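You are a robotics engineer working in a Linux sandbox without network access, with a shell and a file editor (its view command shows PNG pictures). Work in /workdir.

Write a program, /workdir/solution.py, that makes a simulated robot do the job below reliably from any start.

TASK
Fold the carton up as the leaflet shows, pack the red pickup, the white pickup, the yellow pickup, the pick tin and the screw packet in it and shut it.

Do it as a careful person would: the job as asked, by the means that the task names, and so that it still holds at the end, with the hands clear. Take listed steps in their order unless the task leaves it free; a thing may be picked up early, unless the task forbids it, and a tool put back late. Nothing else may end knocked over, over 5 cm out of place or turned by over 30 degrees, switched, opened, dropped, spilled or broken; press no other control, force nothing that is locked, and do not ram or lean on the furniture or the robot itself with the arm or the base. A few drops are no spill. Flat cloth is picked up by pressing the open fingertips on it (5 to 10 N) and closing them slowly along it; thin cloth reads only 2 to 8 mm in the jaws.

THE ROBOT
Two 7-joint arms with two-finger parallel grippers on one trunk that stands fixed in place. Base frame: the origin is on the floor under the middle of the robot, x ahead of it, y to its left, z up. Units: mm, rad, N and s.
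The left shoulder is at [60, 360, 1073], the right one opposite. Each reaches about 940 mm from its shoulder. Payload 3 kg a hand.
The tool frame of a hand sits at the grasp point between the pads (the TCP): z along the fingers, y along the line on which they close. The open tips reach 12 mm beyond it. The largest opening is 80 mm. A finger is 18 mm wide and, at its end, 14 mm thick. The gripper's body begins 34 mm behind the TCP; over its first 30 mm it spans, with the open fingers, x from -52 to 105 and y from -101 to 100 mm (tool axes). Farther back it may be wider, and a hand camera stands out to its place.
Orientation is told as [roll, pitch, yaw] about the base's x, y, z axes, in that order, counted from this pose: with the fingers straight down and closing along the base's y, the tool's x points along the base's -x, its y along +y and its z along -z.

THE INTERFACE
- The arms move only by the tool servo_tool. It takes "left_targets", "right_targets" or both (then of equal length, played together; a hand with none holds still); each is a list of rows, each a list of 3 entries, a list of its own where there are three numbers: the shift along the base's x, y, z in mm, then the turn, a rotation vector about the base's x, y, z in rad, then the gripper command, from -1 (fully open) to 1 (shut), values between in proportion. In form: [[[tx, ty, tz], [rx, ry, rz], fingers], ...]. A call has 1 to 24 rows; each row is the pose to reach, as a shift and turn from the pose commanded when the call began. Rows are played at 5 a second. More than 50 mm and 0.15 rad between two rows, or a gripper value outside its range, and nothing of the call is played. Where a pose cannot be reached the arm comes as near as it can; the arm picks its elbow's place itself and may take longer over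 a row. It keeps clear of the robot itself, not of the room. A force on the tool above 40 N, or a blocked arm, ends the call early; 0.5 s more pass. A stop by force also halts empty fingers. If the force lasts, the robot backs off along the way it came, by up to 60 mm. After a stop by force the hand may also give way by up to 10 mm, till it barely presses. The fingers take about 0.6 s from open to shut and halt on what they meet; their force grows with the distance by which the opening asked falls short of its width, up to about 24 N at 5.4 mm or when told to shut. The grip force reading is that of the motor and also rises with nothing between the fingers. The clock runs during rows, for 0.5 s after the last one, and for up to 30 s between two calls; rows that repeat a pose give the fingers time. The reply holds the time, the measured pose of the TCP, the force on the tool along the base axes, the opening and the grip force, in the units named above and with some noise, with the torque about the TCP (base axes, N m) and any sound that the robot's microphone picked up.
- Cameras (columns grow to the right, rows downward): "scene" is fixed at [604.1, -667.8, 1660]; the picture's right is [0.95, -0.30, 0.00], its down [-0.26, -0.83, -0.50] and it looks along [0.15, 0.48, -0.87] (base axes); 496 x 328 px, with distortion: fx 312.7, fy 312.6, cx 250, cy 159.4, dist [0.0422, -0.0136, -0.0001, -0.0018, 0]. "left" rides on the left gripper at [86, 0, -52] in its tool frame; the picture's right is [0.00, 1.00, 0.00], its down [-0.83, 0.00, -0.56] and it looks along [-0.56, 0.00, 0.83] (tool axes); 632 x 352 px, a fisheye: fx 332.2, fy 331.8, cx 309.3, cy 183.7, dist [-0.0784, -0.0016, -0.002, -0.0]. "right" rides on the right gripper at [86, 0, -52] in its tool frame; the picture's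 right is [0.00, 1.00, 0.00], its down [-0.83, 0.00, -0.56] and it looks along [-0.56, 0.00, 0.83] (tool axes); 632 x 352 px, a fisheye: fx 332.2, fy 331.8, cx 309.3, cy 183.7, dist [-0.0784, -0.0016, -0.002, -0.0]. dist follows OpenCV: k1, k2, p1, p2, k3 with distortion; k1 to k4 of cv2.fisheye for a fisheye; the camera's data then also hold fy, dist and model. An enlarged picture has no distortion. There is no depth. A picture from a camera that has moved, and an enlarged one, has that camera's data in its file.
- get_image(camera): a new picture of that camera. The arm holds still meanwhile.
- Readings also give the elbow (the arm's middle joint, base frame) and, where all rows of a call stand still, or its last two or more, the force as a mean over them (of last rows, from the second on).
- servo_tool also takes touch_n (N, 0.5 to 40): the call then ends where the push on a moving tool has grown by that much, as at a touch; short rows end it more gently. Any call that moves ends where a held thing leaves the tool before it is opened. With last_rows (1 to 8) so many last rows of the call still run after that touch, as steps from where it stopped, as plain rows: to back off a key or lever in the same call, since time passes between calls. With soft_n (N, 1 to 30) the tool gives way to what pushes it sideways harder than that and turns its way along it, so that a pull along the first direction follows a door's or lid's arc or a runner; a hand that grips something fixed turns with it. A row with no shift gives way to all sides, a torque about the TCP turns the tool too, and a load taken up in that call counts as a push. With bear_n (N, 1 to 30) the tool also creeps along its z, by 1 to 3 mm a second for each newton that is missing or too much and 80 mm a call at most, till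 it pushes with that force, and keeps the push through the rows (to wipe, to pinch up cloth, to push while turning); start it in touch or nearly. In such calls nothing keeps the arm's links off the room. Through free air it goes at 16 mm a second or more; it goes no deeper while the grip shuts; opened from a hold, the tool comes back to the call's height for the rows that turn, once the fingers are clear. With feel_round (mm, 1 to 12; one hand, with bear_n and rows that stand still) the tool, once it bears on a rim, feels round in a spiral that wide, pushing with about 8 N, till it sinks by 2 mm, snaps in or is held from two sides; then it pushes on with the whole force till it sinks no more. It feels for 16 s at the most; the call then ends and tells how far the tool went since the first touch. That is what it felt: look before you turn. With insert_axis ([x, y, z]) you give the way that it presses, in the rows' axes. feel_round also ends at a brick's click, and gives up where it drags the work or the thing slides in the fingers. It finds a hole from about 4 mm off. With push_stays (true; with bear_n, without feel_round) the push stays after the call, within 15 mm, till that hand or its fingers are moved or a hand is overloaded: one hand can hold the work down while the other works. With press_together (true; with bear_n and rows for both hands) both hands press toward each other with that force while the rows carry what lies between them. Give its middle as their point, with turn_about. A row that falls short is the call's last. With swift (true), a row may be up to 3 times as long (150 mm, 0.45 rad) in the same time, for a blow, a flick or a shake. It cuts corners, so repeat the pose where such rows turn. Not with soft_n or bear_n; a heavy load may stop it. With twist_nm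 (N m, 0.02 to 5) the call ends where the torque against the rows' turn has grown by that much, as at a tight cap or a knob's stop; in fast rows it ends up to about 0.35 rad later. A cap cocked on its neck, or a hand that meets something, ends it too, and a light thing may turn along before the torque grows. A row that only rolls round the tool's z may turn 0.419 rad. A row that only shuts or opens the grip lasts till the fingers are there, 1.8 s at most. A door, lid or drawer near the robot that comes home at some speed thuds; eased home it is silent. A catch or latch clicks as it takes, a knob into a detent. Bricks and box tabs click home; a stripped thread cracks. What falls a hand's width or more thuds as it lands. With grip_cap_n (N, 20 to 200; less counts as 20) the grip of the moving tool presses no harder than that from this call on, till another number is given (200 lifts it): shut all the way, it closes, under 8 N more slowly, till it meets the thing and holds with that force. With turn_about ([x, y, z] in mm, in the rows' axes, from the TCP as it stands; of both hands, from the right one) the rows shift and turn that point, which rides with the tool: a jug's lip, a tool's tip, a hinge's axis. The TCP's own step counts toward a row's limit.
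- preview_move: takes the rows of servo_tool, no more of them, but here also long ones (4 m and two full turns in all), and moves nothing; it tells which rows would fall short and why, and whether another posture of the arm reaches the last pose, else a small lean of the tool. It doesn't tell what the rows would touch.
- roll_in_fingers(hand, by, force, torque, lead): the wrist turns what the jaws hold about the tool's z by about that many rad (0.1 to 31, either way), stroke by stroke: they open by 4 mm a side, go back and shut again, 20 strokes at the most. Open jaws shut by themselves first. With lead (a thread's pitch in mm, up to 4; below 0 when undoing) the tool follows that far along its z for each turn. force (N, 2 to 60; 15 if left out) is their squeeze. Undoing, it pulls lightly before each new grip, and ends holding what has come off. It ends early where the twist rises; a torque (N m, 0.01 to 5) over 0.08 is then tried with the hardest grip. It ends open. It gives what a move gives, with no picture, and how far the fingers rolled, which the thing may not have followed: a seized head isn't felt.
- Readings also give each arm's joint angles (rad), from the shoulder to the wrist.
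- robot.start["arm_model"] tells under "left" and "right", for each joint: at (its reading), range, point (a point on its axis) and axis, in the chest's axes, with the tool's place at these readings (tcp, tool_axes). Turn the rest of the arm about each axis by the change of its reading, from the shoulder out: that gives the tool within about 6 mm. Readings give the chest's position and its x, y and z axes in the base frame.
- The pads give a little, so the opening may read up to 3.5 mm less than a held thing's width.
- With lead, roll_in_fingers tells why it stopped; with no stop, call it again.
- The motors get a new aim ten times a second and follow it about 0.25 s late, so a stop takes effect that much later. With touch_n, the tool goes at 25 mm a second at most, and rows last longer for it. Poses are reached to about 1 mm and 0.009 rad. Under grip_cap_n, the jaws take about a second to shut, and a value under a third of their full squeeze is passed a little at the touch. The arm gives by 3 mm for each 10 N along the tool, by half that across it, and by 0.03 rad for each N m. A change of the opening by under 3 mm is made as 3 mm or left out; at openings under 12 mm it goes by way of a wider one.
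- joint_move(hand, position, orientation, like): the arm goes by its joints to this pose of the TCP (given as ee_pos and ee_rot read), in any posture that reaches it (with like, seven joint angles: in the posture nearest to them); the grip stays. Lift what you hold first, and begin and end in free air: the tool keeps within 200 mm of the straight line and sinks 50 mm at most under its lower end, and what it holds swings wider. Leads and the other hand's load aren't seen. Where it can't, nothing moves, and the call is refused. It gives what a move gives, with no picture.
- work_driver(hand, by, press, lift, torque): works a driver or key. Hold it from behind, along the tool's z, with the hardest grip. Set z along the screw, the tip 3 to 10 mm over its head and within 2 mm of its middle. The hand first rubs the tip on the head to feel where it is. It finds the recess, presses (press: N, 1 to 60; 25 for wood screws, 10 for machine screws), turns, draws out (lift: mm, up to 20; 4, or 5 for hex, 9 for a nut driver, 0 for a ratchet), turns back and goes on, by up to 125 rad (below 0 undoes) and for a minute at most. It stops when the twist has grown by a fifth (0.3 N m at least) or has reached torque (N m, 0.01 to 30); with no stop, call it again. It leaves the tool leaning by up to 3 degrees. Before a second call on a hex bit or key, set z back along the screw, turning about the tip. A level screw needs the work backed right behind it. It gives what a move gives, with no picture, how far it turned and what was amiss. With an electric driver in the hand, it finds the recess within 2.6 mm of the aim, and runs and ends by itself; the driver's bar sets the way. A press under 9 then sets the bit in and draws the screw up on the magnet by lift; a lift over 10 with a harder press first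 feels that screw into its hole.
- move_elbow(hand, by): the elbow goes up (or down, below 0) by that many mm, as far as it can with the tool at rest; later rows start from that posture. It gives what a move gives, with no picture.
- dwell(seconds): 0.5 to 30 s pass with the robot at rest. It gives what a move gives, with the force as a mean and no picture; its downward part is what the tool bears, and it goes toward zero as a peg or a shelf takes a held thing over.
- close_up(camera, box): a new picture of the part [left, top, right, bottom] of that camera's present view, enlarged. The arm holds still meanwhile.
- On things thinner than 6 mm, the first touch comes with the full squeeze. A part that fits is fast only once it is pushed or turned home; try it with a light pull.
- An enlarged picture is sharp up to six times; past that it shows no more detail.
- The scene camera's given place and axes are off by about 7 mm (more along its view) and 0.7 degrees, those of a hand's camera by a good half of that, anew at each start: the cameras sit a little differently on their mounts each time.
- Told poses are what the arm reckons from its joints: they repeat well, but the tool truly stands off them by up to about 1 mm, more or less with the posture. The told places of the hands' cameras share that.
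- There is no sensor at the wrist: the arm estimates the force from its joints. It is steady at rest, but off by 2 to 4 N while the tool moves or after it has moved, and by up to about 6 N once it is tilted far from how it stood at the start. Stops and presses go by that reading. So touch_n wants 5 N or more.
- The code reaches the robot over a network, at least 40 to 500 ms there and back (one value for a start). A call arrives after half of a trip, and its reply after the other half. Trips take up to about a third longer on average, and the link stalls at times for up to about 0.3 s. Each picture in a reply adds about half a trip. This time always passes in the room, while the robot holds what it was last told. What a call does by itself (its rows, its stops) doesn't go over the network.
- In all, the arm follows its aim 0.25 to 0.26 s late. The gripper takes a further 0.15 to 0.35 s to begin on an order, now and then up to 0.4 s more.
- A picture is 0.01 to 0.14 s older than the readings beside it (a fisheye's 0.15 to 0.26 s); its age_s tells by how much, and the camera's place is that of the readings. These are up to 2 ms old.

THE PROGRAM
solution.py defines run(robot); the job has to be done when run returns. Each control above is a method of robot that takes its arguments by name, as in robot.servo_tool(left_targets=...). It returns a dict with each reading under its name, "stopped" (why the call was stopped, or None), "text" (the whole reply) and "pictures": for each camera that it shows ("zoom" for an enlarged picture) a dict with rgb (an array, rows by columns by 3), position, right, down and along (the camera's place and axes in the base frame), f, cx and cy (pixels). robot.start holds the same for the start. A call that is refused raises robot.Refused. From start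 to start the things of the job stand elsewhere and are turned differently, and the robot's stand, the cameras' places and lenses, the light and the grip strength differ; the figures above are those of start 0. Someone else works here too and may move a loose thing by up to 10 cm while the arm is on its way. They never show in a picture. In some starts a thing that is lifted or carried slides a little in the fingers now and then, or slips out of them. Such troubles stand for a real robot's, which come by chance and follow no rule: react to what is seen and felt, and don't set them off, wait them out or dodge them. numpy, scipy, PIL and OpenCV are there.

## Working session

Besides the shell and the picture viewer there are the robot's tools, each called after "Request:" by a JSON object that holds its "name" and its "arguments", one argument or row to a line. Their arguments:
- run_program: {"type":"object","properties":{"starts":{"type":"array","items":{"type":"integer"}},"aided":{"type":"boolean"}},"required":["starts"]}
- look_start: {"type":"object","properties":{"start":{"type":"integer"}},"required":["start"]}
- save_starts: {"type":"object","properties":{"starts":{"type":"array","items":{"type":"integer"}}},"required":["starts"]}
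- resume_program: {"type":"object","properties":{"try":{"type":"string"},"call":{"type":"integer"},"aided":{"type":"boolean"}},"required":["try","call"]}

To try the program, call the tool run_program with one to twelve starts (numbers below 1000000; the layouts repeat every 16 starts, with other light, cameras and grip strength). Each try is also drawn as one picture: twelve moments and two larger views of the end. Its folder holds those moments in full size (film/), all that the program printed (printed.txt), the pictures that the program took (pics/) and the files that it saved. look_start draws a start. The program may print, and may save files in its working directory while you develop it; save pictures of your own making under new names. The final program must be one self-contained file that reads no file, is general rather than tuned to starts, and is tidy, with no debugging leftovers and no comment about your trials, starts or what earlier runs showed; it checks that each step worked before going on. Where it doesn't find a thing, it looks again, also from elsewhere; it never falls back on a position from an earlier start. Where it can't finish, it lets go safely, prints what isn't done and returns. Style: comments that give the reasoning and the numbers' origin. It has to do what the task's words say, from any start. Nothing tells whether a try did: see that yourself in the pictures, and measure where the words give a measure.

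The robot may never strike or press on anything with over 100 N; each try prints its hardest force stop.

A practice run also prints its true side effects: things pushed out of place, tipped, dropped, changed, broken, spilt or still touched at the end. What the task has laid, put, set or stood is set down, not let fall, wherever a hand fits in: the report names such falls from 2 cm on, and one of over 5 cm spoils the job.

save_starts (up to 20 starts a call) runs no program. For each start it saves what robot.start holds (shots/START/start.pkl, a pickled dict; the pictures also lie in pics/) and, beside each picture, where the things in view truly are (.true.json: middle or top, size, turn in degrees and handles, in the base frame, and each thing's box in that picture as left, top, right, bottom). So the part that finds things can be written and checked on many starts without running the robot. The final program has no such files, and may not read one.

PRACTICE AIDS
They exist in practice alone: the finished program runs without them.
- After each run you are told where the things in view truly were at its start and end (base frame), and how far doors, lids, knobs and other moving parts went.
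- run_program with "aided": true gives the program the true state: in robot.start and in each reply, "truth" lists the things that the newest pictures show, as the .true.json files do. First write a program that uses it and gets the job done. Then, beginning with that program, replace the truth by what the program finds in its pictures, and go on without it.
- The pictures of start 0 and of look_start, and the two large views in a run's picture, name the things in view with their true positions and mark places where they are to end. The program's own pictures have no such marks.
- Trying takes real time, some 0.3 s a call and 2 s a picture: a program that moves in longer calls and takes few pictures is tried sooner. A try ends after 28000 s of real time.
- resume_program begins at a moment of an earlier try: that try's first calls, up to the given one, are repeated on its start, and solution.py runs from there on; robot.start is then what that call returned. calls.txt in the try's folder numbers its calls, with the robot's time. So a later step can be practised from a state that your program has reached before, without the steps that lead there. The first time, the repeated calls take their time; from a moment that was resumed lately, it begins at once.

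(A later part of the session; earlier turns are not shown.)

```bash
cd /workdir; ls; ls src; wc -l src/*; cat mk
```

```text
coll.py
dev.py
dry.py
dry2.py
dry_hooks.py
dv.py
kin.py
lib0.py
m.py
m2.py
m3.py
m4.py
m5.py
m6.py
m7.py
mk
mk.sh
model.py
mont.py
p1.py
p2.py
p3.py
p4.py
p5.py
pics
pr.sh
runs
shots
solution.py
src
start0
t1.py
t2.py
t3.py
t4.py
v
vis.py
a_base.py
b_model.py
c_vision.py
d_hands.py
e_setup.py
f_tray.py
z_dev.py
   57 src/a_base.py
  114 src/b_model.py
  250 src/c_vision.py
  146 src/d_hands.py
  241 src/e_setup.py
  227 src/f_tray.py
   69 src/z_dev.py
 1104 total
#!/bin/bash
# mk Class "stages"
cd /workdir; cat src/[a-x]_*.py src/z_dev.py > solution.py
cat >> solution.py <<F
def run(robot):
    j=dev($1)(robot); j.stages("$2")
    pickle.dump(0,open('done.pkl','wb')); print(); print('\n'.join('.'*1 for _ in range(1100)))
F
```

```bash
cd /workdir; cat src/a_base.py src/b_model.py src/c_vision.py
```

```text
"""Folds the roll-end mailer as the leaflet shows, packs five things in it and shuts it.

Units are mm, degrees and N. The carton frame has its origin under the middle of the base, +y toward
the front wall (the one that rolls over), -y toward the lid and z up. The carton is worked with its
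front toward the left arm, so "near" is its side at -x and "far" its side at +x.
"""
import math
import re

import cv2
import numpy as np
from scipy.spatial.transform import Rotation

LEFT, RIGHT = 'left', 'right'
EX, EY, UP = np.eye(3)


class Trouble(Exception):
    """A step did not work out; the message says how."""


# ---------------------------------------------------------------- geometry

def vec(*parts):
    return np.array(parts, float)


def unit(v):
    return v / np.linalg.norm(v, axis=-1, keepdims=True)


def sin(angle):
    return math.sin(math.radians(angle))


def cos(angle):
    return math.cos(math.radians(angle))


def turn(rotation_vector):
    """The rotation matrix of a rotation vector whose length is in degrees."""
    return cv2.Rodrigues(np.radians(rotation_vector))[0]


def between(a, b):
    """The rotation vector (rad, base axes) that takes the axes a to the axes b."""
    return Rotation.from_matrix(b @ a.T).as_rotvec()


def swing(start, toward, angle):
    """The direction `start`, turned by `angle` toward the direction at right angles to it."""
    return start * cos(angle) + toward * sin(angle)


def wrap(angle, period=360):
    return (angle + period / 2) % period - period / 2


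# ---------------------------------------------------------------- the carton

CARD = 3.0          # thickness; this and the outlines were measured on enlarged pictures of the blank
HALF = 86.5         # middle of the base to each of its creases
WALL = 49.5         # a wall, crease to crease
LID = 161.5
WING = 41.0
FLAP = 41.5
FRONT_EAR, BACK_EAR = 84.0, -82.0       # y of the ears' creases
NEAR, FAR = -1, 1


def blank_panels():
    """name -> (parent, a point of its crease, the way out from the crease, outline), as the blank lies flat."""
    def mirrored(*points):
        return list(points) + [(-x, y) for x, y in points[::-1]]

    panels = {
        'base': (None, None, None, mirrored((86.5, -86.5), (86.5, 86.5))),
        'front': ('base', (0, 86.5), (0, 1), mirrored((86.5, 86.5), (86.5, 136))),
        'top': ('front', (0, 136), (0, 1), mirrored((83, 136), (83, 142))),
        'inner': ('top', (0, 142), (0, 1),
                  mirrored((83.5, 142), (81, 189.7), (66, 189.7), (66, 192.8), (30, 192.8), (30, 189.7))),
        'back': ('base', (0, -86.5), (0, -1), mirrored((86.5, -136), (86.5, -86.5))),
        'lid': ('back', (0, -136), (0, -1), mirrored((82, -297.5), (82, -136))),
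        'flap': ('lid', (0, -297.5), (0, -1), mirrored((66.2, -339), (76.2, -297.5)))}
    for s in (NEAR, FAR):
        def sided(*points):
            return [(s * x, y) for x, y in points][::s]

        panels['side', s] = ('base', (s * 86.5, 0), (s, 0),
                             sided((86.5, -82), (135.5, -82), (135.5, 84), (86.5, 84)))
        panels['front ear', s] = (('side', s), (0, 84), (0, 1),
                                  sided((89, 84), (133.5, 84), (133.5, 123), (123.5, 143.3), (89, 143.3)))
        panels['back ear', s] = (('side', s), (0, -82), (0, -1),
                                 sided((89, -139.8), (123.5, -139.8), (133.5, -119.5), (133.5, -82), (89, -82)))
        panels['wing', s] = ('lid', (s * 82, 0), (s, 0),
                             sided((82, -291.5), (122.8, -276), (122.8, -183.5), (103, -152.3), (93, -143), (82, -140.5)))
    return panels


PANELS = blank_panels()
CREASES = [name for name in PANELS if name != 'base']


def panel_map():
    """Which panel each half millimetre of the flat blank belongs to (-1: none), from (-150, -350) on."""
    labels = np.full((1120, 600), -1, np.int32)
    for i, (*_, outline) in enumerate(PANELS.values()):
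        cv2.fillPoly(labels, [np.int32((vec(*outline) + (150, 350)) * 2)], i)
    return labels


def outline_samples(step=6):
    """Points along all panels' edges: the panel's number, the point, the way out, and what is joined on there."""
    rows = []
    for i, (*_, outline) in enumerate(PANELS.values()):
        for a, b in zip(vec(*outline), np.roll(outline, -1, 0)):
            length = np.linalg.norm(b - a)
            count = int((length - 2) / step)
            dx, dy = (b - a) / length
            rows += [(i, *(a + (b - a) * (k + 1) / (count + 1)), CARD / 2, dy, -dx, 0) for k in range(count)]
    rows = np.array(rows)
    beyond = np.int32((rows[:, 1:3] + 1.2 * rows[:, 4:6] + (150, 350)) * 2)
    return rows[:, 0].astype(int), rows[:, 1:4], rows[:, 4:], PANEL_MAP[beyond[:, 1], beyond[:, 0]]


PANEL_MAP = panel_map()
EDGE_PANEL, EDGE_POINT, EDGE_OUT, EDGE_NEIGHBOUR = outline_samples()


class Carton(dict):
    """Where the carton is ('x', 'y', 'z', 'yaw') and how far each crease is folded."""

    @classmethod
    def flat(cls, x, y, z, yaw):
        return cls(dict.fromkeys(CREASES, 0.0), x=x, y=y, z=z, yaw=yaw)

    def changed(self, changes):
        return Carton({**self, **changes})

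    @property
    def axes(self):
        return turn(UP * self['yaw'])

    def place(self, x, y, z):
        """A point of the carton frame, in the base frame."""
        return vec(self['x'], self['y'], self['z']) + self.axes @ vec(x, y, z)

    def frames(self):
        """For each panel, the rotation and the shift that take its flat points to the base frame."""
        done = {}
        for name, (parent, crease, out, _) in PANELS.items():
            if parent is None:
                done[name] = self.axes, self.place(0, 0, 0)
            else:
                axes, shift = done[parent]
                pivot = vec(*crease, CARD / 2)
                fold = turn(vec(out[1], -out[0], 0) * self[name])
                done[name] = axes @ fold, shift + axes @ (pivot - fold @ pivot)
        return np.array([f[0] for f in done.values()]), np.array([f[1] for f in done.values()])

    def first_hit(self, eye, targets):
        """Which share of the way from the eye to each target is free of card (inf: all of it and beyond)."""
        nearest = np.full(len(targets), np.inf)
        for i, (axes, shift) in enumerate(zip(*self.frames())):
            start, way = (eye - shift) @ axes, (targets - eye) @ axes
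            share = (CARD / 2 - start[2]) / np.where(way[:, 2] == 0, 1e-9, way[:, 2])
            cell = np.clip((start[:2] + share[:, None] * way[:, :2] + (150, 350)) * 2, 0, (599, 1119)).astype(int)
            hit = (PANEL_MAP[cell[:, 1], cell[:, 0]] == i) & (share > 0)
            nearest[hit] = np.minimum(nearest, share)[hit]
        return nearest


# ---------------------------------------------------------------- seeing

# How far a hand's camera may sit off its told place and axes: as stated, with more along its view.
MOUNT = {'right': 4, 'down': 4, 'along': 10, 'pitch': 0.5, 'pan': 0.5, 'roll': 0.5}
CARD_REDNESS = 0.14     # (R-G)/(R+G) of card less that of the green mat, in light and shade alike


def tints(rgb):
    """Red against green and blue against green; as ratios they don't change in shadows."""
    red, green, blue = np.moveaxis(rgb, -1, 0)
    return np.stack([(red - green) / (red + green + 4), (blue - green) / (blue + green + 4)], -1)


def mat_tint(rgb):
    """The commonest greenish tint of a picture of the table: the mat, with this camera's colour cast."""
    smooth = cv2.blur(rgb.astype(np.float32), (7, 7))
    tint = tints(smooth)[smooth.sum(2) > 90]
    tint = tint[(tint[:, 0] < 0) & (tint[:, 1] < 0.04)]
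    if len(tint) < 2000:
        raise Trouble('the green mat is not in view')
    counts, bounds = np.histogram(tint[:, 0], 40, (-0.2, 0))
    return np.median(tint[abs(tint[:, 0] - bounds[counts.argmax()]) < 0.015], 0)


def sample(image, pixels):
    """The image's values at these pixels (any shape by 2), interpolated; 0 outside."""
    pixels = np.clip(pixels, -9, 9999).astype(np.float32)
    grid = pixels.reshape(len(pixels), -1, 2)
    values = cv2.remap(image, grid[..., 0], grid[..., 1], cv2.INTER_LINEAR)
    return values.reshape(pixels.shape[:-1] + image.shape[2:])


class View:
    """A picture of a hand's camera. `mount` is how that camera sits off its told place, in its own axes."""

    def __init__(self, picture, mount, mat):
        self.picture, self.mount = picture, mount
        self.rgb = cv2.GaussianBlur(picture['rgb'].astype(np.float32), (0, 0), 0.7)
        self.tint = (tints(self.rgb) - mat).astype(np.float32)
        self.redness = self.tint[..., 0] / CARD_REDNESS         # 0 on the mat, 1 on card
        self.light = np.log(self.rgb.sum(2) + 30)
        rows, columns = np.indices(self.light.shape)
        inside = np.hypot(columns - picture['cx'], rows - picture['cy']) < 0.9 * picture['f']  # the lens's circle
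        inside[:3] = inside[-3:] = inside[:, :3] = inside[:, -3:] = False
        self.valid = inside.astype(np.float32)

    def camera(self):
        shift, twist = np.split(vec(*(self.mount[name] for name in MOUNT)), 2)
        told = np.array([self.picture[name] for name in ('right', 'down', 'along')]).T
        return self.picture['position'] + told @ shift, told @ turn(twist)

    def project(self, points):
        """The pixels of these points, by the cv2.fisheye model."""
        eye, axes = self.camera()
        local = (points - eye) @ axes
        aside = np.maximum(np.hypot(local[..., 0], local[..., 1]), 1e-9)
        angle = np.minimum(np.arctan2(aside, local[..., 2]), 1.5)
        spread = angle * np.polyval([*self.picture['dist'][::-1], 1], angle ** 2) / aside
        focal = vec(self.picture['f'], self.picture['fy'])
        return local[..., :2] * spread[..., None] * focal + (self.picture['cx'], self.picture['cy'])

    def cardness(self, points):
        """1 where the picture shows card at these points, -1 on the mat, 0 for grey and outside the picture."""
        pixels = self.project(points)
        return np.clip(3 * sample(self.redness, pixels) - 1.5, -1, 1) * sample(self.valid, pixels)

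    def shows_mat(self, points):
        """Which points show the bare mat, and which lie in the picture at all."""
        pixels = self.project(points)
        tint = sample(cv2.blur(self.tint, (3, 3)), pixels)
        return np.linalg.norm(tint, axis=-1) < 0.045, sample(self.valid, pixels) > 0.99


def table_grid(x, y, z, step):
    """Points of a level plane; rows go with y and columns with x."""
    xs, ys = np.meshgrid(np.arange(*x, step), np.arange(*y, step))
    return np.stack([xs, ys, np.full_like(xs, z, float)], -1)


def search_carton(view, carton, yaws, reach):
    """Slide and turn the carton's outline over a top view of the table; the best place and its score (1 at most)."""
    step = 4.0
    origin = carton.place(0, 0, CARD)
    patch = table_grid((-400, 401), (-400, 401), 0, step) + origin
    covered = np.isfinite(carton.first_hit(view.camera()[0], patch.reshape(-1, 3))).reshape(patch.shape[:2])
    rim = (cv2.dilate(covered.astype(np.uint8), np.ones((13, 13))) > 0) & ~covered
    # The rim counts as much as the inside, so that the wooden floor, red like card all over, scores nothing.
    pattern = (covered / covered.sum() - rim / rim.sum()).astype(np.float32) / 2
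    span = 400 + step * round(reach / step)
    top = view.cardness(table_grid((-span, span + 1), (-span, span + 1), 0, step) + origin)
    best = (-1, carton)
    for yaw in yaws:
        turned = cv2.warpAffine(pattern, cv2.getRotationMatrix2D((100, 100), -float(yaw), 1), pattern.shape)
        _, score, _, (column, row) = cv2.minMaxLoc(cv2.matchTemplate(top, turned, cv2.TM_CCORR))
        if score > best[0]:
            best = score, carton.changed({'x': carton['x'] + column * step + 400 - span,
                                          'y': carton['y'] + row * step + 400 - span,
                                          'yaw': wrap(carton['yaw'] + yaw)})
    return best[1], best[0]


class Edges:
    """The edges that the carton should show in a view, and where the picture has them."""

    def __init__(self, view, carton):
        self.view = view
        eye = view.camera()[0]
        axes, shifts = carton.frames()
        unfolded = (EDGE_NEIGHBOUR >= 0) & ((axes[EDGE_PANEL, :, 2] * axes[EDGE_NEIGHBOUR, :, 2]).sum(1) > cos(20))
        axes, shifts = axes[EDGE_PANEL], shifts[EDGE_PANEL]
        middle = np.einsum('nij,nj->ni', axes, EDGE_POINT) + shifts
        out, face, sight = np.einsum('nij,nj->ni', axes, EDGE_OUT), axes[..., 2], unit(eye - middle)
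        # Of the two long corners of a cut edge, the outline is the one that lies farther out as seen from here.
        depth = -np.sign((out * sight).sum(1) * (face * sight).sum(1)) * CARD / 2
        point = middle + face * depth[:, None]
        along = np.cross(face, out)
        aside = unit(np.cross(along, sight))
        aside *= np.sign((aside * (out + face * depth[:, None] * 0.1)).sum(1))[:, None]
        distance = np.linalg.norm(eye - middle, axis=1)
        before, behind = np.split((carton.first_hit(eye, np.vstack([middle, point + 3 * aside])) - 1)
                                  * np.tile(distance, 2), 2)
        pixel = view.project(point)
        tangent = unit(view.project(point + along) - pixel + 1e-9)
        normal = tangent[:, ::-1] * (1, -1)
        normal *= np.sign((normal * (view.project(point + aside) - pixel)).sum(1))[:, None]
        # Keep what isn't hidden and has either the table or clearly more distant card behind it.
        keep = ((before > -5) & (behind > 8) & (sample(view.valid, pixel) > 0.99)
                & (abs((along * sight).sum(1)) < 0.95) & ~unfolded)
        self.panel, self.point = EDGE_PANEL[keep], (EDGE_POINT + UP * depth[:, None])[keep]
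        self.pixel, self.normal, self.tangent = pixel[keep], normal[keep], tangent[keep]
        self.outline = np.isinf(behind[keep])

    def strengths(self, offsets):
        """How much like an edge the picture is at these offsets (pixels) along each normal, about 0 to 1."""
        if not len(self.panel):
            return np.zeros((0, len(offsets)))
        line = self.pixel[:, None] + self.normal[:, None] * offsets[:, None]
        line = line[:, :, None] + self.tangent[:, None, None] * vec(-2, 0, 2)[:, None]
        across = 1.5 * self.normal[:, None, None]

        def drop(image):
            return (sample(image, line - across) - sample(image, line + across)).mean(2)

        # Against the mat the change of tint is sure. Against wood or other card there is only that of shade.
        reddish = np.minimum(*(sample(self.view.redness, line + side).mean(2) for side in (-across, across))) > 0.65
        shade = np.minimum(abs(drop(self.view.light)) * 1.5, 0.6) * reddish
        strength = np.maximum(drop(self.view.redness) * (self.outline[:, None] & ~reddish), shade)
        return strength * (sample(self.view.valid, line).min(2) > 0.99)

    def find(self, reach):
        """Look up to `reach` pixels to both sides for the picture's edge; near ones are preferred."""
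        offsets = np.arange(-reach - 1, reach + 1.1, 0.5)
        strength = self.strengths(offsets)
        peak = np.zeros_like(strength)
        peak[:, 1:-1] = strength[:, 1:-1] * (strength[:, 1:-1] >= np.maximum(strength[:, :-2], strength[:, 2:]))
        at = (peak * np.exp(-0.5 * (offsets / reach) ** 2)).argmax(1)
        height = peak[np.arange(len(at)), at]
        top = np.maximum(strength - 0.6 * height[:, None], 0) * (abs(offsets - offsets[at, None]) <= 2)
        self.offset = (top * offsets).sum(1) / (top.sum(1) + 1e-9)
        on_mat = sample(self.view.redness, (self.pixel + self.normal * (self.offset[:, None] + 3))[:, None])[:, 0] < 0.3
        self.weight = np.clip((height - 0.15) * 2.5, 0, 1) * np.where(on_mat, 1, 0.2)

    def misfit(self, frames):
        """How far (pixels) the edges of a carton with these panel frames lie off the found ones."""
        axes, shifts = frames
        point = np.einsum('nij,nj->ni', axes[self.panel], self.point) + shifts[self.panel]
        return ((self.view.project(point) - self.pixel) * self.normal).sum(1) - self.offset


def fit_carton(views, carton, spreads, mounts=(), reaches=(14, 8, 4, 3)):
    """Fit the carton to its edges in the views.

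    `spreads` names the values that may change, each with how far off it is likely to be. The camera mounts
    in `mounts` are fitted too, in place. Returns the carton and the share of its outline that was found.
    """
    carton = Carton(carton)
    free = [(carton, name, carton[name], spread) for name, spread in spreads.items()]
    free += [(mount, name, 0, spread) for mount in mounts for name, spread in MOUNT.items()]
    stiffness = np.array([spread ** -2.0 for *_, spread in free])

    def misfit():
        frames = carton.frames()
        return np.concatenate([e.misfit(frames) for e in edges])

    for reach in reaches:
        edges = [Edges(view, carton) for view in views]
        for e in edges:
            e.find(reach)
        weight = np.concatenate([e.weight for e in edges])
        now, slopes = misfit(), []
        for owner, name, *_ in free:
            owner[name] += 0.05
            slopes.append((misfit() - now) / 0.05)
            owner[name] -= 0.05
        slopes = np.array(slopes).T
        off_prior = np.array([owner[name] - prior for owner, name, prior, _ in free])
        change = np.zeros(len(free))
        for scale in np.linspace(reach, reach / 5, 6):      # wrong matches lose their weight step by step
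            trust = weight / (1 + ((now + slopes @ change) / scale) ** 2) ** 2
            change = -np.linalg.solve(slopes.T * trust @ slopes + np.diag(stiffness),
                                      slopes.T @ (trust * now) + stiffness * off_prior)
        for (owner, name, *_), step in zip(free, change):
            owner[name] += step
    found = ((abs(misfit()) < 2) & (weight > 0.04))[np.concatenate([e.outline for e in edges])]
    return carton, found.sum() / max(len(found), 30)


def scan_crease(views, carton, crease, angles):
    """The angle, of those given, at which the edges of this crease's panels match the views best."""
    moved = {crease}
    for name, (parent, *_) in PANELS.items():
        if parent in moved:
            moved.add(name)
    numbers = [i for i, name in enumerate(PANELS) if name in moved]
    scores = []
    for angle in angles:
        score = 0
        for view in views:
            edges = Edges(view, carton.changed({crease: angle}))
            strength = np.minimum(edges.strengths(vec(-2, -1, 0, 1, 2)).max(1), 0.5)
            score += (strength - 0.12)[np.isin(edges.panel, numbers)].sum()     # grain alone gives up to 0.12
        scores.append(score)
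    return float(angles[int(np.argmax(scores))])


def table_front(views, z):
    """The table's front edge: its x at y = 0 and how far it is turned.

    It is found where the mat begins; the wooden border round the mat is 24 mm wide.
    """
    grid = table_grid((420, 760), (-640, 60), z, 2.0)
    points = []
    for view in views:
        mat, seen = view.shows_mat(grid)
        mat = cv2.morphologyEx((mat & seen).astype(np.uint8), cv2.MORPH_OPEN, np.ones((5, 3)))
        wood = view.cardness(grid) > 0.5
        for row, column in enumerate(mat.argmax(1)):
            if column > 6 and wood[row, column - 5:column - 2].all():
                points.append(grid[row, column, :2] - (1, 0))
    if len(points) < 60:
        raise Trouble("the table's front edge is not in view")
    x, y = np.array(points).T
    # Where the blank covers the border the mat seems to begin farther out, so take the line that most rows share.
    lines = [(slope, middle) for slope in np.arange(-0.3, 0.3, 0.01) for middle in np.arange(440, 720, 2.0)]
    slope, middle = max(lines, key=lambda k: np.sum(abs(x - k[1] - k[0] * y) < 3) - np.sum(x - k[1] - k[0] * y < -6))
    near = abs(x - middle - slope * y) < 4
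    slope, middle = np.polyfit(y[near], x[near], 1)
    return middle - 24, -math.degrees(math.atan(slope))
```

```bash
cd /workdir; cat src/d_hands.py src/e_setup.py
```

```text
# ---------------------------------------------------------------- the hands

TIP = 12.6              # the fingers end this far beyond the TCP
FINGER = 13.6           # a finger's end is this thick ...
HALF_FINGER = 9.0       # ... and twice this wide
OPEN = 80.0
GIVE = 0.6              # mm that the aim has to lie under a surface for each newton of push
SHOULDER = {LEFT: vec(60, 360, 0), RIGHT: vec(60, -360, 0)}
DOWN_AXES = np.diag([-1.0, 1.0, -1.0])
MID_YAW = {LEFT: -85, RIGHT: 50}        # the middle of what each wrist can turn through over the table


class Blocked(Trouble):
    """A move was ended by too much force, or could not be reached."""


class Slipped(Trouble):
    """What a hand held has left it."""


def pointing(yaw, lean_x=0, lean_y=0):
    """Tool axes: fingers down, turned by yaw, with the wrist leaning toward +x and +y.

    At yaw 0 the jaws close along y and the camera is on the -x side; at 90 they close along x, camera at -y.
    """
    return turn(vec(-lean_y, lean_x, 0)) @ turn(UP * yaw) @ DOWN_AXES


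def yaw_and_lean(hand, axes):
    """The inverse of pointing(), with the yaw counted within this wrist's range."""
    wrist = -axes[:, 2]
    lean = unit(wrist * (1, 1, 0) + 1e-12) * math.degrees(math.acos(min(wrist[2], 1)))
    upright = turn(vec(lean[1], -lean[0], 0)) @ axes @ DOWN_AXES
    yaw = math.degrees(math.atan2(upright[1, 0], upright[0, 0]))
    return vec(MID_YAW[hand] + wrap(yaw - MID_YAW[hand]), lean[0], lean[1])


def leading(axes, direction, opening=0):
    """The fingertips' corner (or the middle of their edge) that leads in this direction, from the TCP."""
    corners = np.array([axes @ vec(x, y * (opening / 2 + FINGER), TIP)
                        for x in (-HALF_FINGER, HALF_FINGER) for y in (-1, 1)])
    ahead = corners @ direction
    return corners[ahead > ahead.max() - 0.3].mean(0)


def to(tcp=None, axes=None, opening=None, mm=45, deg=8, wait=0):
    """One leg of a move: its end (None: as before), how far a row may go (5 rows a second), a pause after it."""
    return tcp, axes, opening, mm, deg, wait


class Hands:
    """Moves the hands to absolute poses, and keeps the poses last commanded, from which rows are counted."""

    def __init__(self, robot):
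        self.robot = robot
        self.reading = robot.start
        self.clicks = 0
        self.tcp, self.axes, self.opening = {}, {}, {}
        for hand in (LEFT, RIGHT):
            self.tcp[hand], self.axes[hand] = self.measured(hand)
            self.opening[hand] = self.width(hand)

    def measured(self, hand):
        return (vec(*self.reading[hand + '_ee_pos']),
                Rotation.from_euler('xyz', self.reading[hand + '_ee_rot']).as_matrix() @ DOWN_AXES)

    def width(self, hand):
        return self.reading[hand + '_grip_width']

    def force(self, hand):
        return vec(*self.reading[hand + '_contact_force'])

    def lag(self, hand):
        """How far the hand is held off its aim; a finer sign of contact than the force estimate."""
        return self.measured(hand)[0] - self.tcp[hand]

    def go(self, hand, *legs, **options):
        return self.together({hand: legs}, **options)

    def rows(self, paths):
        """Cut the legs of the hands' paths, which run side by side, into rows."""
        rows = [{hand: (self.tcp[hand], self.axes[hand], self.opening[hand]) for hand in paths}]
        for legs in zip(*paths.values()):
            count, pause, spans = 1, 0, {}
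            for hand, (tcp, axes, opening, mm, deg, wait) in zip(paths, legs):
                tcp0, axes0, opening0 = rows[-1][hand]
                shift = np.zeros(3) if tcp is None else tcp - tcp0
                twist = np.zeros(3) if axes is None else np.degrees(between(axes0, axes))
                spans[hand] = tcp0, shift, axes0, twist, opening0 if opening is None else opening
                count = max(count, math.ceil(max(np.linalg.norm(shift) / mm, np.linalg.norm(twist) / deg) - 1e-6))
                pause = max(pause, round(wait * 5))
            rows += [{hand: (tcp + shift * share, turn(twist * share) @ axes, opening)
                      for hand, (tcp, shift, axes, twist, opening) in spans.items()}
                     for share in [(k + 1) / count for k in range(count)] + [1] * pause]
        return rows[1:]

    def together(self, paths, carrying=False, **options):
        """Play the paths. Returns True if they were ended by a touch that was asked for."""
        rows = self.rows(paths)
        while rows:
            # A row's turn is a rotation vector from the call's start, so a call must stay well under half a turn.
            part = [row for row in rows[:24]
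                    if all(np.linalg.norm(between(self.axes[h], row[h][1])) < 2.6 for h in paths)]
            targets = {h + '_targets': [[list(row[h][0] - self.tcp[h]), list(between(self.axes[h], row[h][1])),
                                         float(np.clip(1 - row[h][2] / 40, -1, 1))] for row in part] for h in paths}
            try:
                self.reading = self.robot.servo_tool(**targets, **options)
            except self.robot.Refused as refusal:
                raise Blocked(f'a move was refused: {refusal}')
            self.clicks += str(self.reading.get('heard', '')).count('click')
            stop = self.reading['stopped'] or ''
            at = re.search(r'in row (\d+)', stop)
            done = min(int(at.group(1)), len(part)) if at else len(part)
            for hand in paths:
                self.tcp[hand], self.axes[hand], self.opening[hand] = part[done - 1][hand]
            rows = rows[done:]
            if 'as was asked' in stop:      # touches are made straight down, and the aim stays on that line
                for hand in paths:
                    self.tcp[hand] = vec(*self.tcp[hand][:2], self.measured(hand)[0][2])
                return True
            if stop or 'out of reach' in self.reading['text']:
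                for hand in paths:
                    self.tcp[hand], self.axes[hand] = self.measured(hand)
                if 'left the tool' not in stop:
                    raise Blocked(stop or 'a pose was out of reach')
                if carrying:
                    raise Slipped('it slipped out of the fingers')
                # Card that springs away under a finger is told in the same words: go on from here.
                rows = self.rows({h: [to(*(rows or part[-1:])[0][h], mm=3, deg=3)] for h in paths}) + rows[1:]
        return False

    def travel(self, hand, tcp, axes, opening, over):
        """Go to a pose through free air: up to the height `over`, across, and down."""
        start, end = yaw_and_lean(hand, self.axes[hand]), yaw_and_lean(hand, axes)
        first, last = (vec(p[0], p[1], max(p[2], over)) for p in (self.tcp[hand], tcp))
        parts = 1 + int(abs(end[0] - start[0]) // 90)       # so that the wrist turns the way that it can
        across = [to(first + (last - first) * k / parts, pointing(*(start + (end - start) * k / parts)), opening)
                  for k in range(1, parts + 1)]
        self.go(hand, to(first, mm=25), *across, to(tcp, axes, mm=25))

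    def relieve(self, hand):
        """The legs that take the push out of a hand gently, so that nothing springs when it leaves."""
        tcp = self.measured(hand)[0]
        return to(tcp, mm=5), to(tcp + UP * 4, mm=5)


# ---------------------------------------------------------------- the job

POSE_SPREAD = {'x': 15, 'y': 15, 'yaw': 4}
OVERHANG_AT = 62        # the blank is folded with its middle this far in from the table's front edge


class Bench:
    """What is known of the table and the carton, and the looks and small moves that all steps share."""

    def __init__(self, robot):
        self.robot = robot
        self.hands = Hands(robot)
        self.mount = {hand: dict.fromkeys(MOUNT, 0.0) for hand in (LEFT, RIGHT)}
        self.mat = {}
        self.carton = None
        self.front = None           # the table's front edge, as a frame with +x across the table
        self.room = None            # in that frame, the y up to which the table is clear beyond the carton

    # -- small moves, given in the carton frame

    def axes(self, yaw, lean_x=0, lean_y=0):
        return self.carton.axes @ pointing(yaw, lean_x, lean_y)

    def height(self, above):
        return self.carton['z'] + above

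    def park(self, hand):
        """Out of the other hand's way, and of its camera's."""
        side = 1 if hand == LEFT else -1
        place = vec(520, 200 if hand == LEFT else -560, 1020)
        self.hands.travel(hand, place, pointing(-90 * side), OPEN, over=self.hands.tcp[hand][2] + 60)

    def press(self, hand, point, axes, opening, force, over=110):
        """Hold the card down with the fingertips."""
        tcp = self.carton.place(*point) - leading(axes, -UP, opening)
        self.hands.travel(hand, tcp + UP * 20, axes, opening, self.height(over))
        # A pressing arm creeps away from its shoulder by a quarter of its give, so aim that much nearer.
        inward = unit((SHOULDER[hand] - tcp) * (1, 1, 0))
        self.hands.go(hand, to(tcp + UP * 5, mm=15), to(tcp + (inward / 4 - UP) * force * GIVE, mm=2))
        if self.hands.lag(hand)[2] < force * GIVE / 3:
            raise Trouble('the holding hand found nothing to press on')

    def lift_off(self, hand, by=80):
        self.hands.go(hand, *self.hands.relieve(hand), to(self.hands.measured(hand)[0] + UP * by, mm=30))

    def let_go(self):
        """After trouble: open what is pinched, take the pushes out and lift both hands clear."""
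        for hand in (RIGHT, LEFT):
            try:
                self.hands.go(hand, to(self.hands.measured(hand)[0], opening=max(self.hands.width(hand) + 10, 25),
                                       mm=5, wait=0.6))
                tcp, axes = self.hands.measured(hand)
                if self.carton and tcp[2] < self.height(200):
                    self.hands.go(hand, to(tcp - axes[:, 2] * 60, mm=12), to(tcp - axes[:, 2] * 60 + UP * 50))
            except Blocked:
                continue

    def achieve(self, what, is_done, act, tries=3):
        """Act till the check passes. After a blocked move the hands are taken off and the step starts afresh."""
        reason = 'it did not stay'
        for attempt in range(tries + 1):
            try:
                if is_done():
                    return
                if attempt < tries:
                    act(attempt)
            except Trouble as trouble:
                reason = trouble
                self.let_go()
        raise Trouble(f'{what} ({reason})')

    # -- looks

    def view(self, hand):
        # A picture is up to 0.26 s older than the readings, so the arm has to have stood still before.
        self.hands.go(hand, to(wait=0.2))
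        picture = self.robot.get_image(camera=hand)['pictures'][hand]
        if hand not in self.mat:
            self.mat[hand] = mat_tint(picture['rgb'])
        return View(picture, self.mount[hand], self.mat[hand])

    def view_from(self, hand, tcp, axes, over=110):
        self.hands.travel(hand, tcp, axes, OPEN, self.height(over))
        return self.view(hand)

    def observe(self, hand, point, angles, scans=(), loose=()):
        """Look at the carton from a pose in its own frame, and bring its place and creases up to date.

        `scans` maps the creases whose angle is in doubt to their possible range; those in `loose` are only refined.
        """
        views = []
        for shift in (vec(0, 0, 0), vec(-30, 0, 60), vec(30, 0, 110)):      # from elsewhere, if it isn't found
            views.append(self.view_from(hand, self.carton.place(*(shift + point)), self.axes(*angles)))
            carton, share = self.interpret(views, self.carton, dict(scans), loose)
            if share < 0.6:     # someone may have moved it
                moved, _ = search_carton(views[-1], self.carton, np.arange(-45, 46, 3), 140)
                carton, share = max((carton, share), self.interpret(views, moved, dict(scans), loose),
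                                    key=lambda result: result[1])
            if share >= 0.4:
                self.carton = carton
                return views[-1]
        raise Trouble('the carton is not where it was, nor near there')

    @staticmethod
    def interpret(views, carton, scans, loose):
        carton, _ = fit_carton(views, carton, POSE_SPREAD, reaches=(16, 8, 4))
        for crease, (low, high) in scans.items():
            carton[crease] = scan_crease(views, carton, crease, np.arange(low, high + 1, 2.0))
        return fit_carton(views, carton, {**POSE_SPREAD, **dict.fromkeys([*scans, *loose], 5)}, reaches=(8, 4, 3))

    # -- finding the blank

    def find_blank(self):
        """Look over the table ahead for the flat blank, at any turn and on any usual table height."""
        for x, y in ((720, -240), (700, 0), (680, -460)):
            self.hands.travel(RIGHT, vec(x, y, 1030), pointing(0, 20), OPEN, over=1030)
            view = self.view(RIGHT)
            found = [search_carton(view, Carton.flat(x, y, z, 0), np.arange(-180, 180, 4), 260)
                     for z in (700, 740, 780)]
            blank, share = fit_carton([view], max(found, key=lambda result: result[1])[0],
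                                      {'x': 50, 'y': 50, 'z': 30, 'yaw': 10}, reaches=(20, 14, 8, 4, 3))
            if share > 0.55:
                self.carton = blank
                return view
        raise Trouble('the blank was not found')

    def survey(self):
        """Find the blank, and use its known outline to learn how the right camera really sits."""
        self.park(LEFT)
        views = [self.find_blank()]
        middle = self.carton.place(0, -75, 0)
        for shift, angles in (((-30, -30, 160), (90, -10, -15)), ((-90, 0, 220), (180, -10, 0)),
                              ((-40, 60, 200), (90, 0, 0))):
            views.append(self.view_from(RIGHT, middle + shift, pointing(*angles)))
        spreads = {'x': 50, 'y': 50, 'yaw': 10}
        self.carton, _ = fit_carton(views, self.carton, {**spreads, 'z': 30}, [self.mount[RIGHT]], (20, 12, 6, 3))
        # Pictures can't tell a lower table from a camera set further back; a touch does.
        tcp = self.carton.place(0, 0, CARD + TIP)
        self.hands.travel(RIGHT, tcp + UP * 25, pointing(90), 0, self.height(110))
        if not self.hands.go(RIGHT, to(tcp + UP * 12, mm=5), to(tcp - UP * 20, mm=1.2), touch_n=6):
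            raise Trouble('the table was not felt')
        self.hands.go(RIGHT, to(self.hands.tcp[RIGHT] - UP * 3, mm=1.5, wait=0.4))
        self.carton['z'] = self.hands.measured(RIGHT)[0][2] - TIP - CARD + 0.5 * self.hands.lag(RIGHT)[2]
        self.lift_off(RIGHT)
        self.carton, _ = fit_carton(views, self.carton, spreads, [self.mount[RIGHT]], (12, 6, 3, 3))
        if min(fit_carton([view], self.carton, POSE_SPREAD, reaches=(3,))[1] for view in views) < 0.45:
            raise Trouble('the pictures of the blank do not agree')
        x, yaw = table_front(views, self.carton['z'])
        self.front = Carton.flat(x, 0, self.carton['z'], yaw)
        self.room = self.clear_up_to(views)

    def on_table(self):
        """The carton's distance in from the table's front edge, its place along it and its turn against it."""
        x, y, _ = self.front.axes.T @ (self.carton.place(0, 0, 0) - self.front.place(0, 0, 0))
        return x, y, wrap(self.carton['yaw'] - self.front['yaw'])

    def laid_at(self, x, y, yaw=0):
        """The carton as it would lie at such a place on the table."""
        x, y, _ = self.front.place(x, y, 0)
        return self.carton.changed({'x': x, 'y': y, 'yaw': self.front['yaw'] + yaw})

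    def clear_up_to(self, views):
        """How far toward the left the strip of table that the carton needs shows bare mat (or the carton)."""
        step, start = 3.0, self.on_table()[1]
        grid = table_grid((32, 200), (start, start + 420), 0, step) @ self.front.axes.T + self.front.place(0, 0, 0)
        clear = np.zeros(grid.shape[:2], bool)
        for view in views:
            clear |= np.logical_and(*view.shows_mat(grid))
        covered = np.isfinite(self.carton.first_hit(views[-1].camera()[0], grid.reshape(-1, 3))).reshape(clear.shape)
        clear |= cv2.dilate(covered.astype(np.uint8), np.ones((5, 5))) > 0
        taken = cv2.morphologyEx((~clear).astype(np.uint8), cv2.MORPH_OPEN, np.ones((4, 4))).any(1)
        return start + step * (taken.argmax() if taken.any() else len(taken))

    # -- bringing the blank to the table's edge

    def shove(self, contacts, goal):
        """Push the blank to the goal with the two open fingers on these two points of its edge."""
        a, b = vec(*contacts[0], 0), vec(*contacts[1], 0)
        way = np.cross(UP, unit(b - a))
        opening = np.linalg.norm(b - a) - FINGER
        yaw = wrap(math.degrees(math.atan2(way[1], way[0])) - 45, 180) + 45
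        # Leaning the way of the push makes the fingertips' lowest edge lead, which the 3 mm card needs.
        axes = pointing(yaw, *(way[:2] * (18 if way[0] < -0.5 else 6)))

        def pose(carton, back=0):
            turned = carton.axes @ axes
            tip = turned @ vec(HALF_FINGER * np.sign(axes[:, 0] @ way), 0, TIP)
            return carton.place(*((a + b) / 2 - way * back)) - tip, turned

        tcp, turned = pose(self.carton, back=9)
        self.hands.travel(RIGHT, tcp + UP * 25, turned, opening, self.height(90))
        self.hands.go(RIGHT, to(tcp + UP * 5, mm=15), to(tcp, mm=2), to(pose(self.carton)[0], mm=4),
                      to(*pose(goal), mm=8, deg=1.7), to(pose(goal, back=6)[0] + UP * 3, mm=6),
                      to(pose(goal, back=6)[0] + UP * 60))
        self.carton = goal

    def next_shove(self):
        """Which edge to push and where to, or None if the blank lies right."""
        x, y, yaw = self.on_table()
        far_side = (135.5, -22), (133.5, -112)
        # The front end must clear what lies beyond it; farther right than -295 the left hand can't reach the base.
        y_most = min(self.room - 205, -160)
        y_least = min(-295, y_most - 16)
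        if abs(yaw) > 7 and x > OVERHANG_AT + 15:
            # Pushed about 150 mm off its middle, the blank turns about a point as far off on the other side.
            contacts, pivot = (((122.8, -190), (122.8, -268)), 70) if yaw > 0 else (((135.5, 30), (133.5, 116)), -225)
            if np.linalg.norm((self.carton.place(*contacts[0], 0) - SHOULDER[RIGHT])[:2]) > 800:
                return far_side[::-1], self.laid_at(x - 45 * cos(yaw), y - 45 * sin(yaw), yaw * 0.85)
            left = yaw - np.clip(yaw, -22, 22)
            return (sorted(contacts, key=lambda p: p[1]),
                    self.laid_at(x - pivot * (sin(yaw) - sin(left)), y + pivot * (cos(yaw) - cos(left)), left))
        if y > y_most:
            return ((45, 192.8), (-45, 192.8)), self.laid_at(x, max(y_most - 12, (y_most + y_least) / 2))
        if y < y_least:
            return ((-45, -339), (45, -339)), self.laid_at(x, min(y_least + 25, (y_most + y_least) / 2))
        if x < OVERHANG_AT - 5 or (abs(yaw) > 2.5 and x < OVERHANG_AT + 3):
            return ((-135.5, -22), (-133.5, -112)), self.laid_at(OVERHANG_AT + 8 + 3 * abs(yaw), y)
        if x > OVERHANG_AT + 3:
            return far_side[::-1], self.laid_at(OVERHANG_AT, y)
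        return None

    def lay_blank(self):
        """Lay the blank square to the table, its near edges over the front edge, where a finger gets under them."""
        def lies_right():
            self.observe(RIGHT, (10, -50, 230), (0, 15, 0))
            return self.next_shove() is None

        self.achieve('laying the blank at the edge', lies_right, lambda _: self.shove(*self.next_shove()), tries=10)

    def calibrate_left(self):
        """The blank's place is known by now, so its outline tells how the left camera sits."""
        self.park(RIGHT)
        views = [self.view_from(LEFT, self.carton.place(*point), self.axes(*angles))
                 for point, angles in (((20, 90, 210), (0, 10, 10)), ((10, 110, 190), (-90, 0, 0)),
                                       ((-20, 110, 210), (-170, -10, 10)))]
        self.carton, share = fit_carton(views, self.carton, {'x': 0.2, 'y': 0.2, 'yaw': 0.05}, [self.mount[LEFT]],
                                        (24, 20, 12, 6, 3, 3))
        if share < 0.5:
            raise Trouble("the left camera's pictures of the blank do not agree")
```

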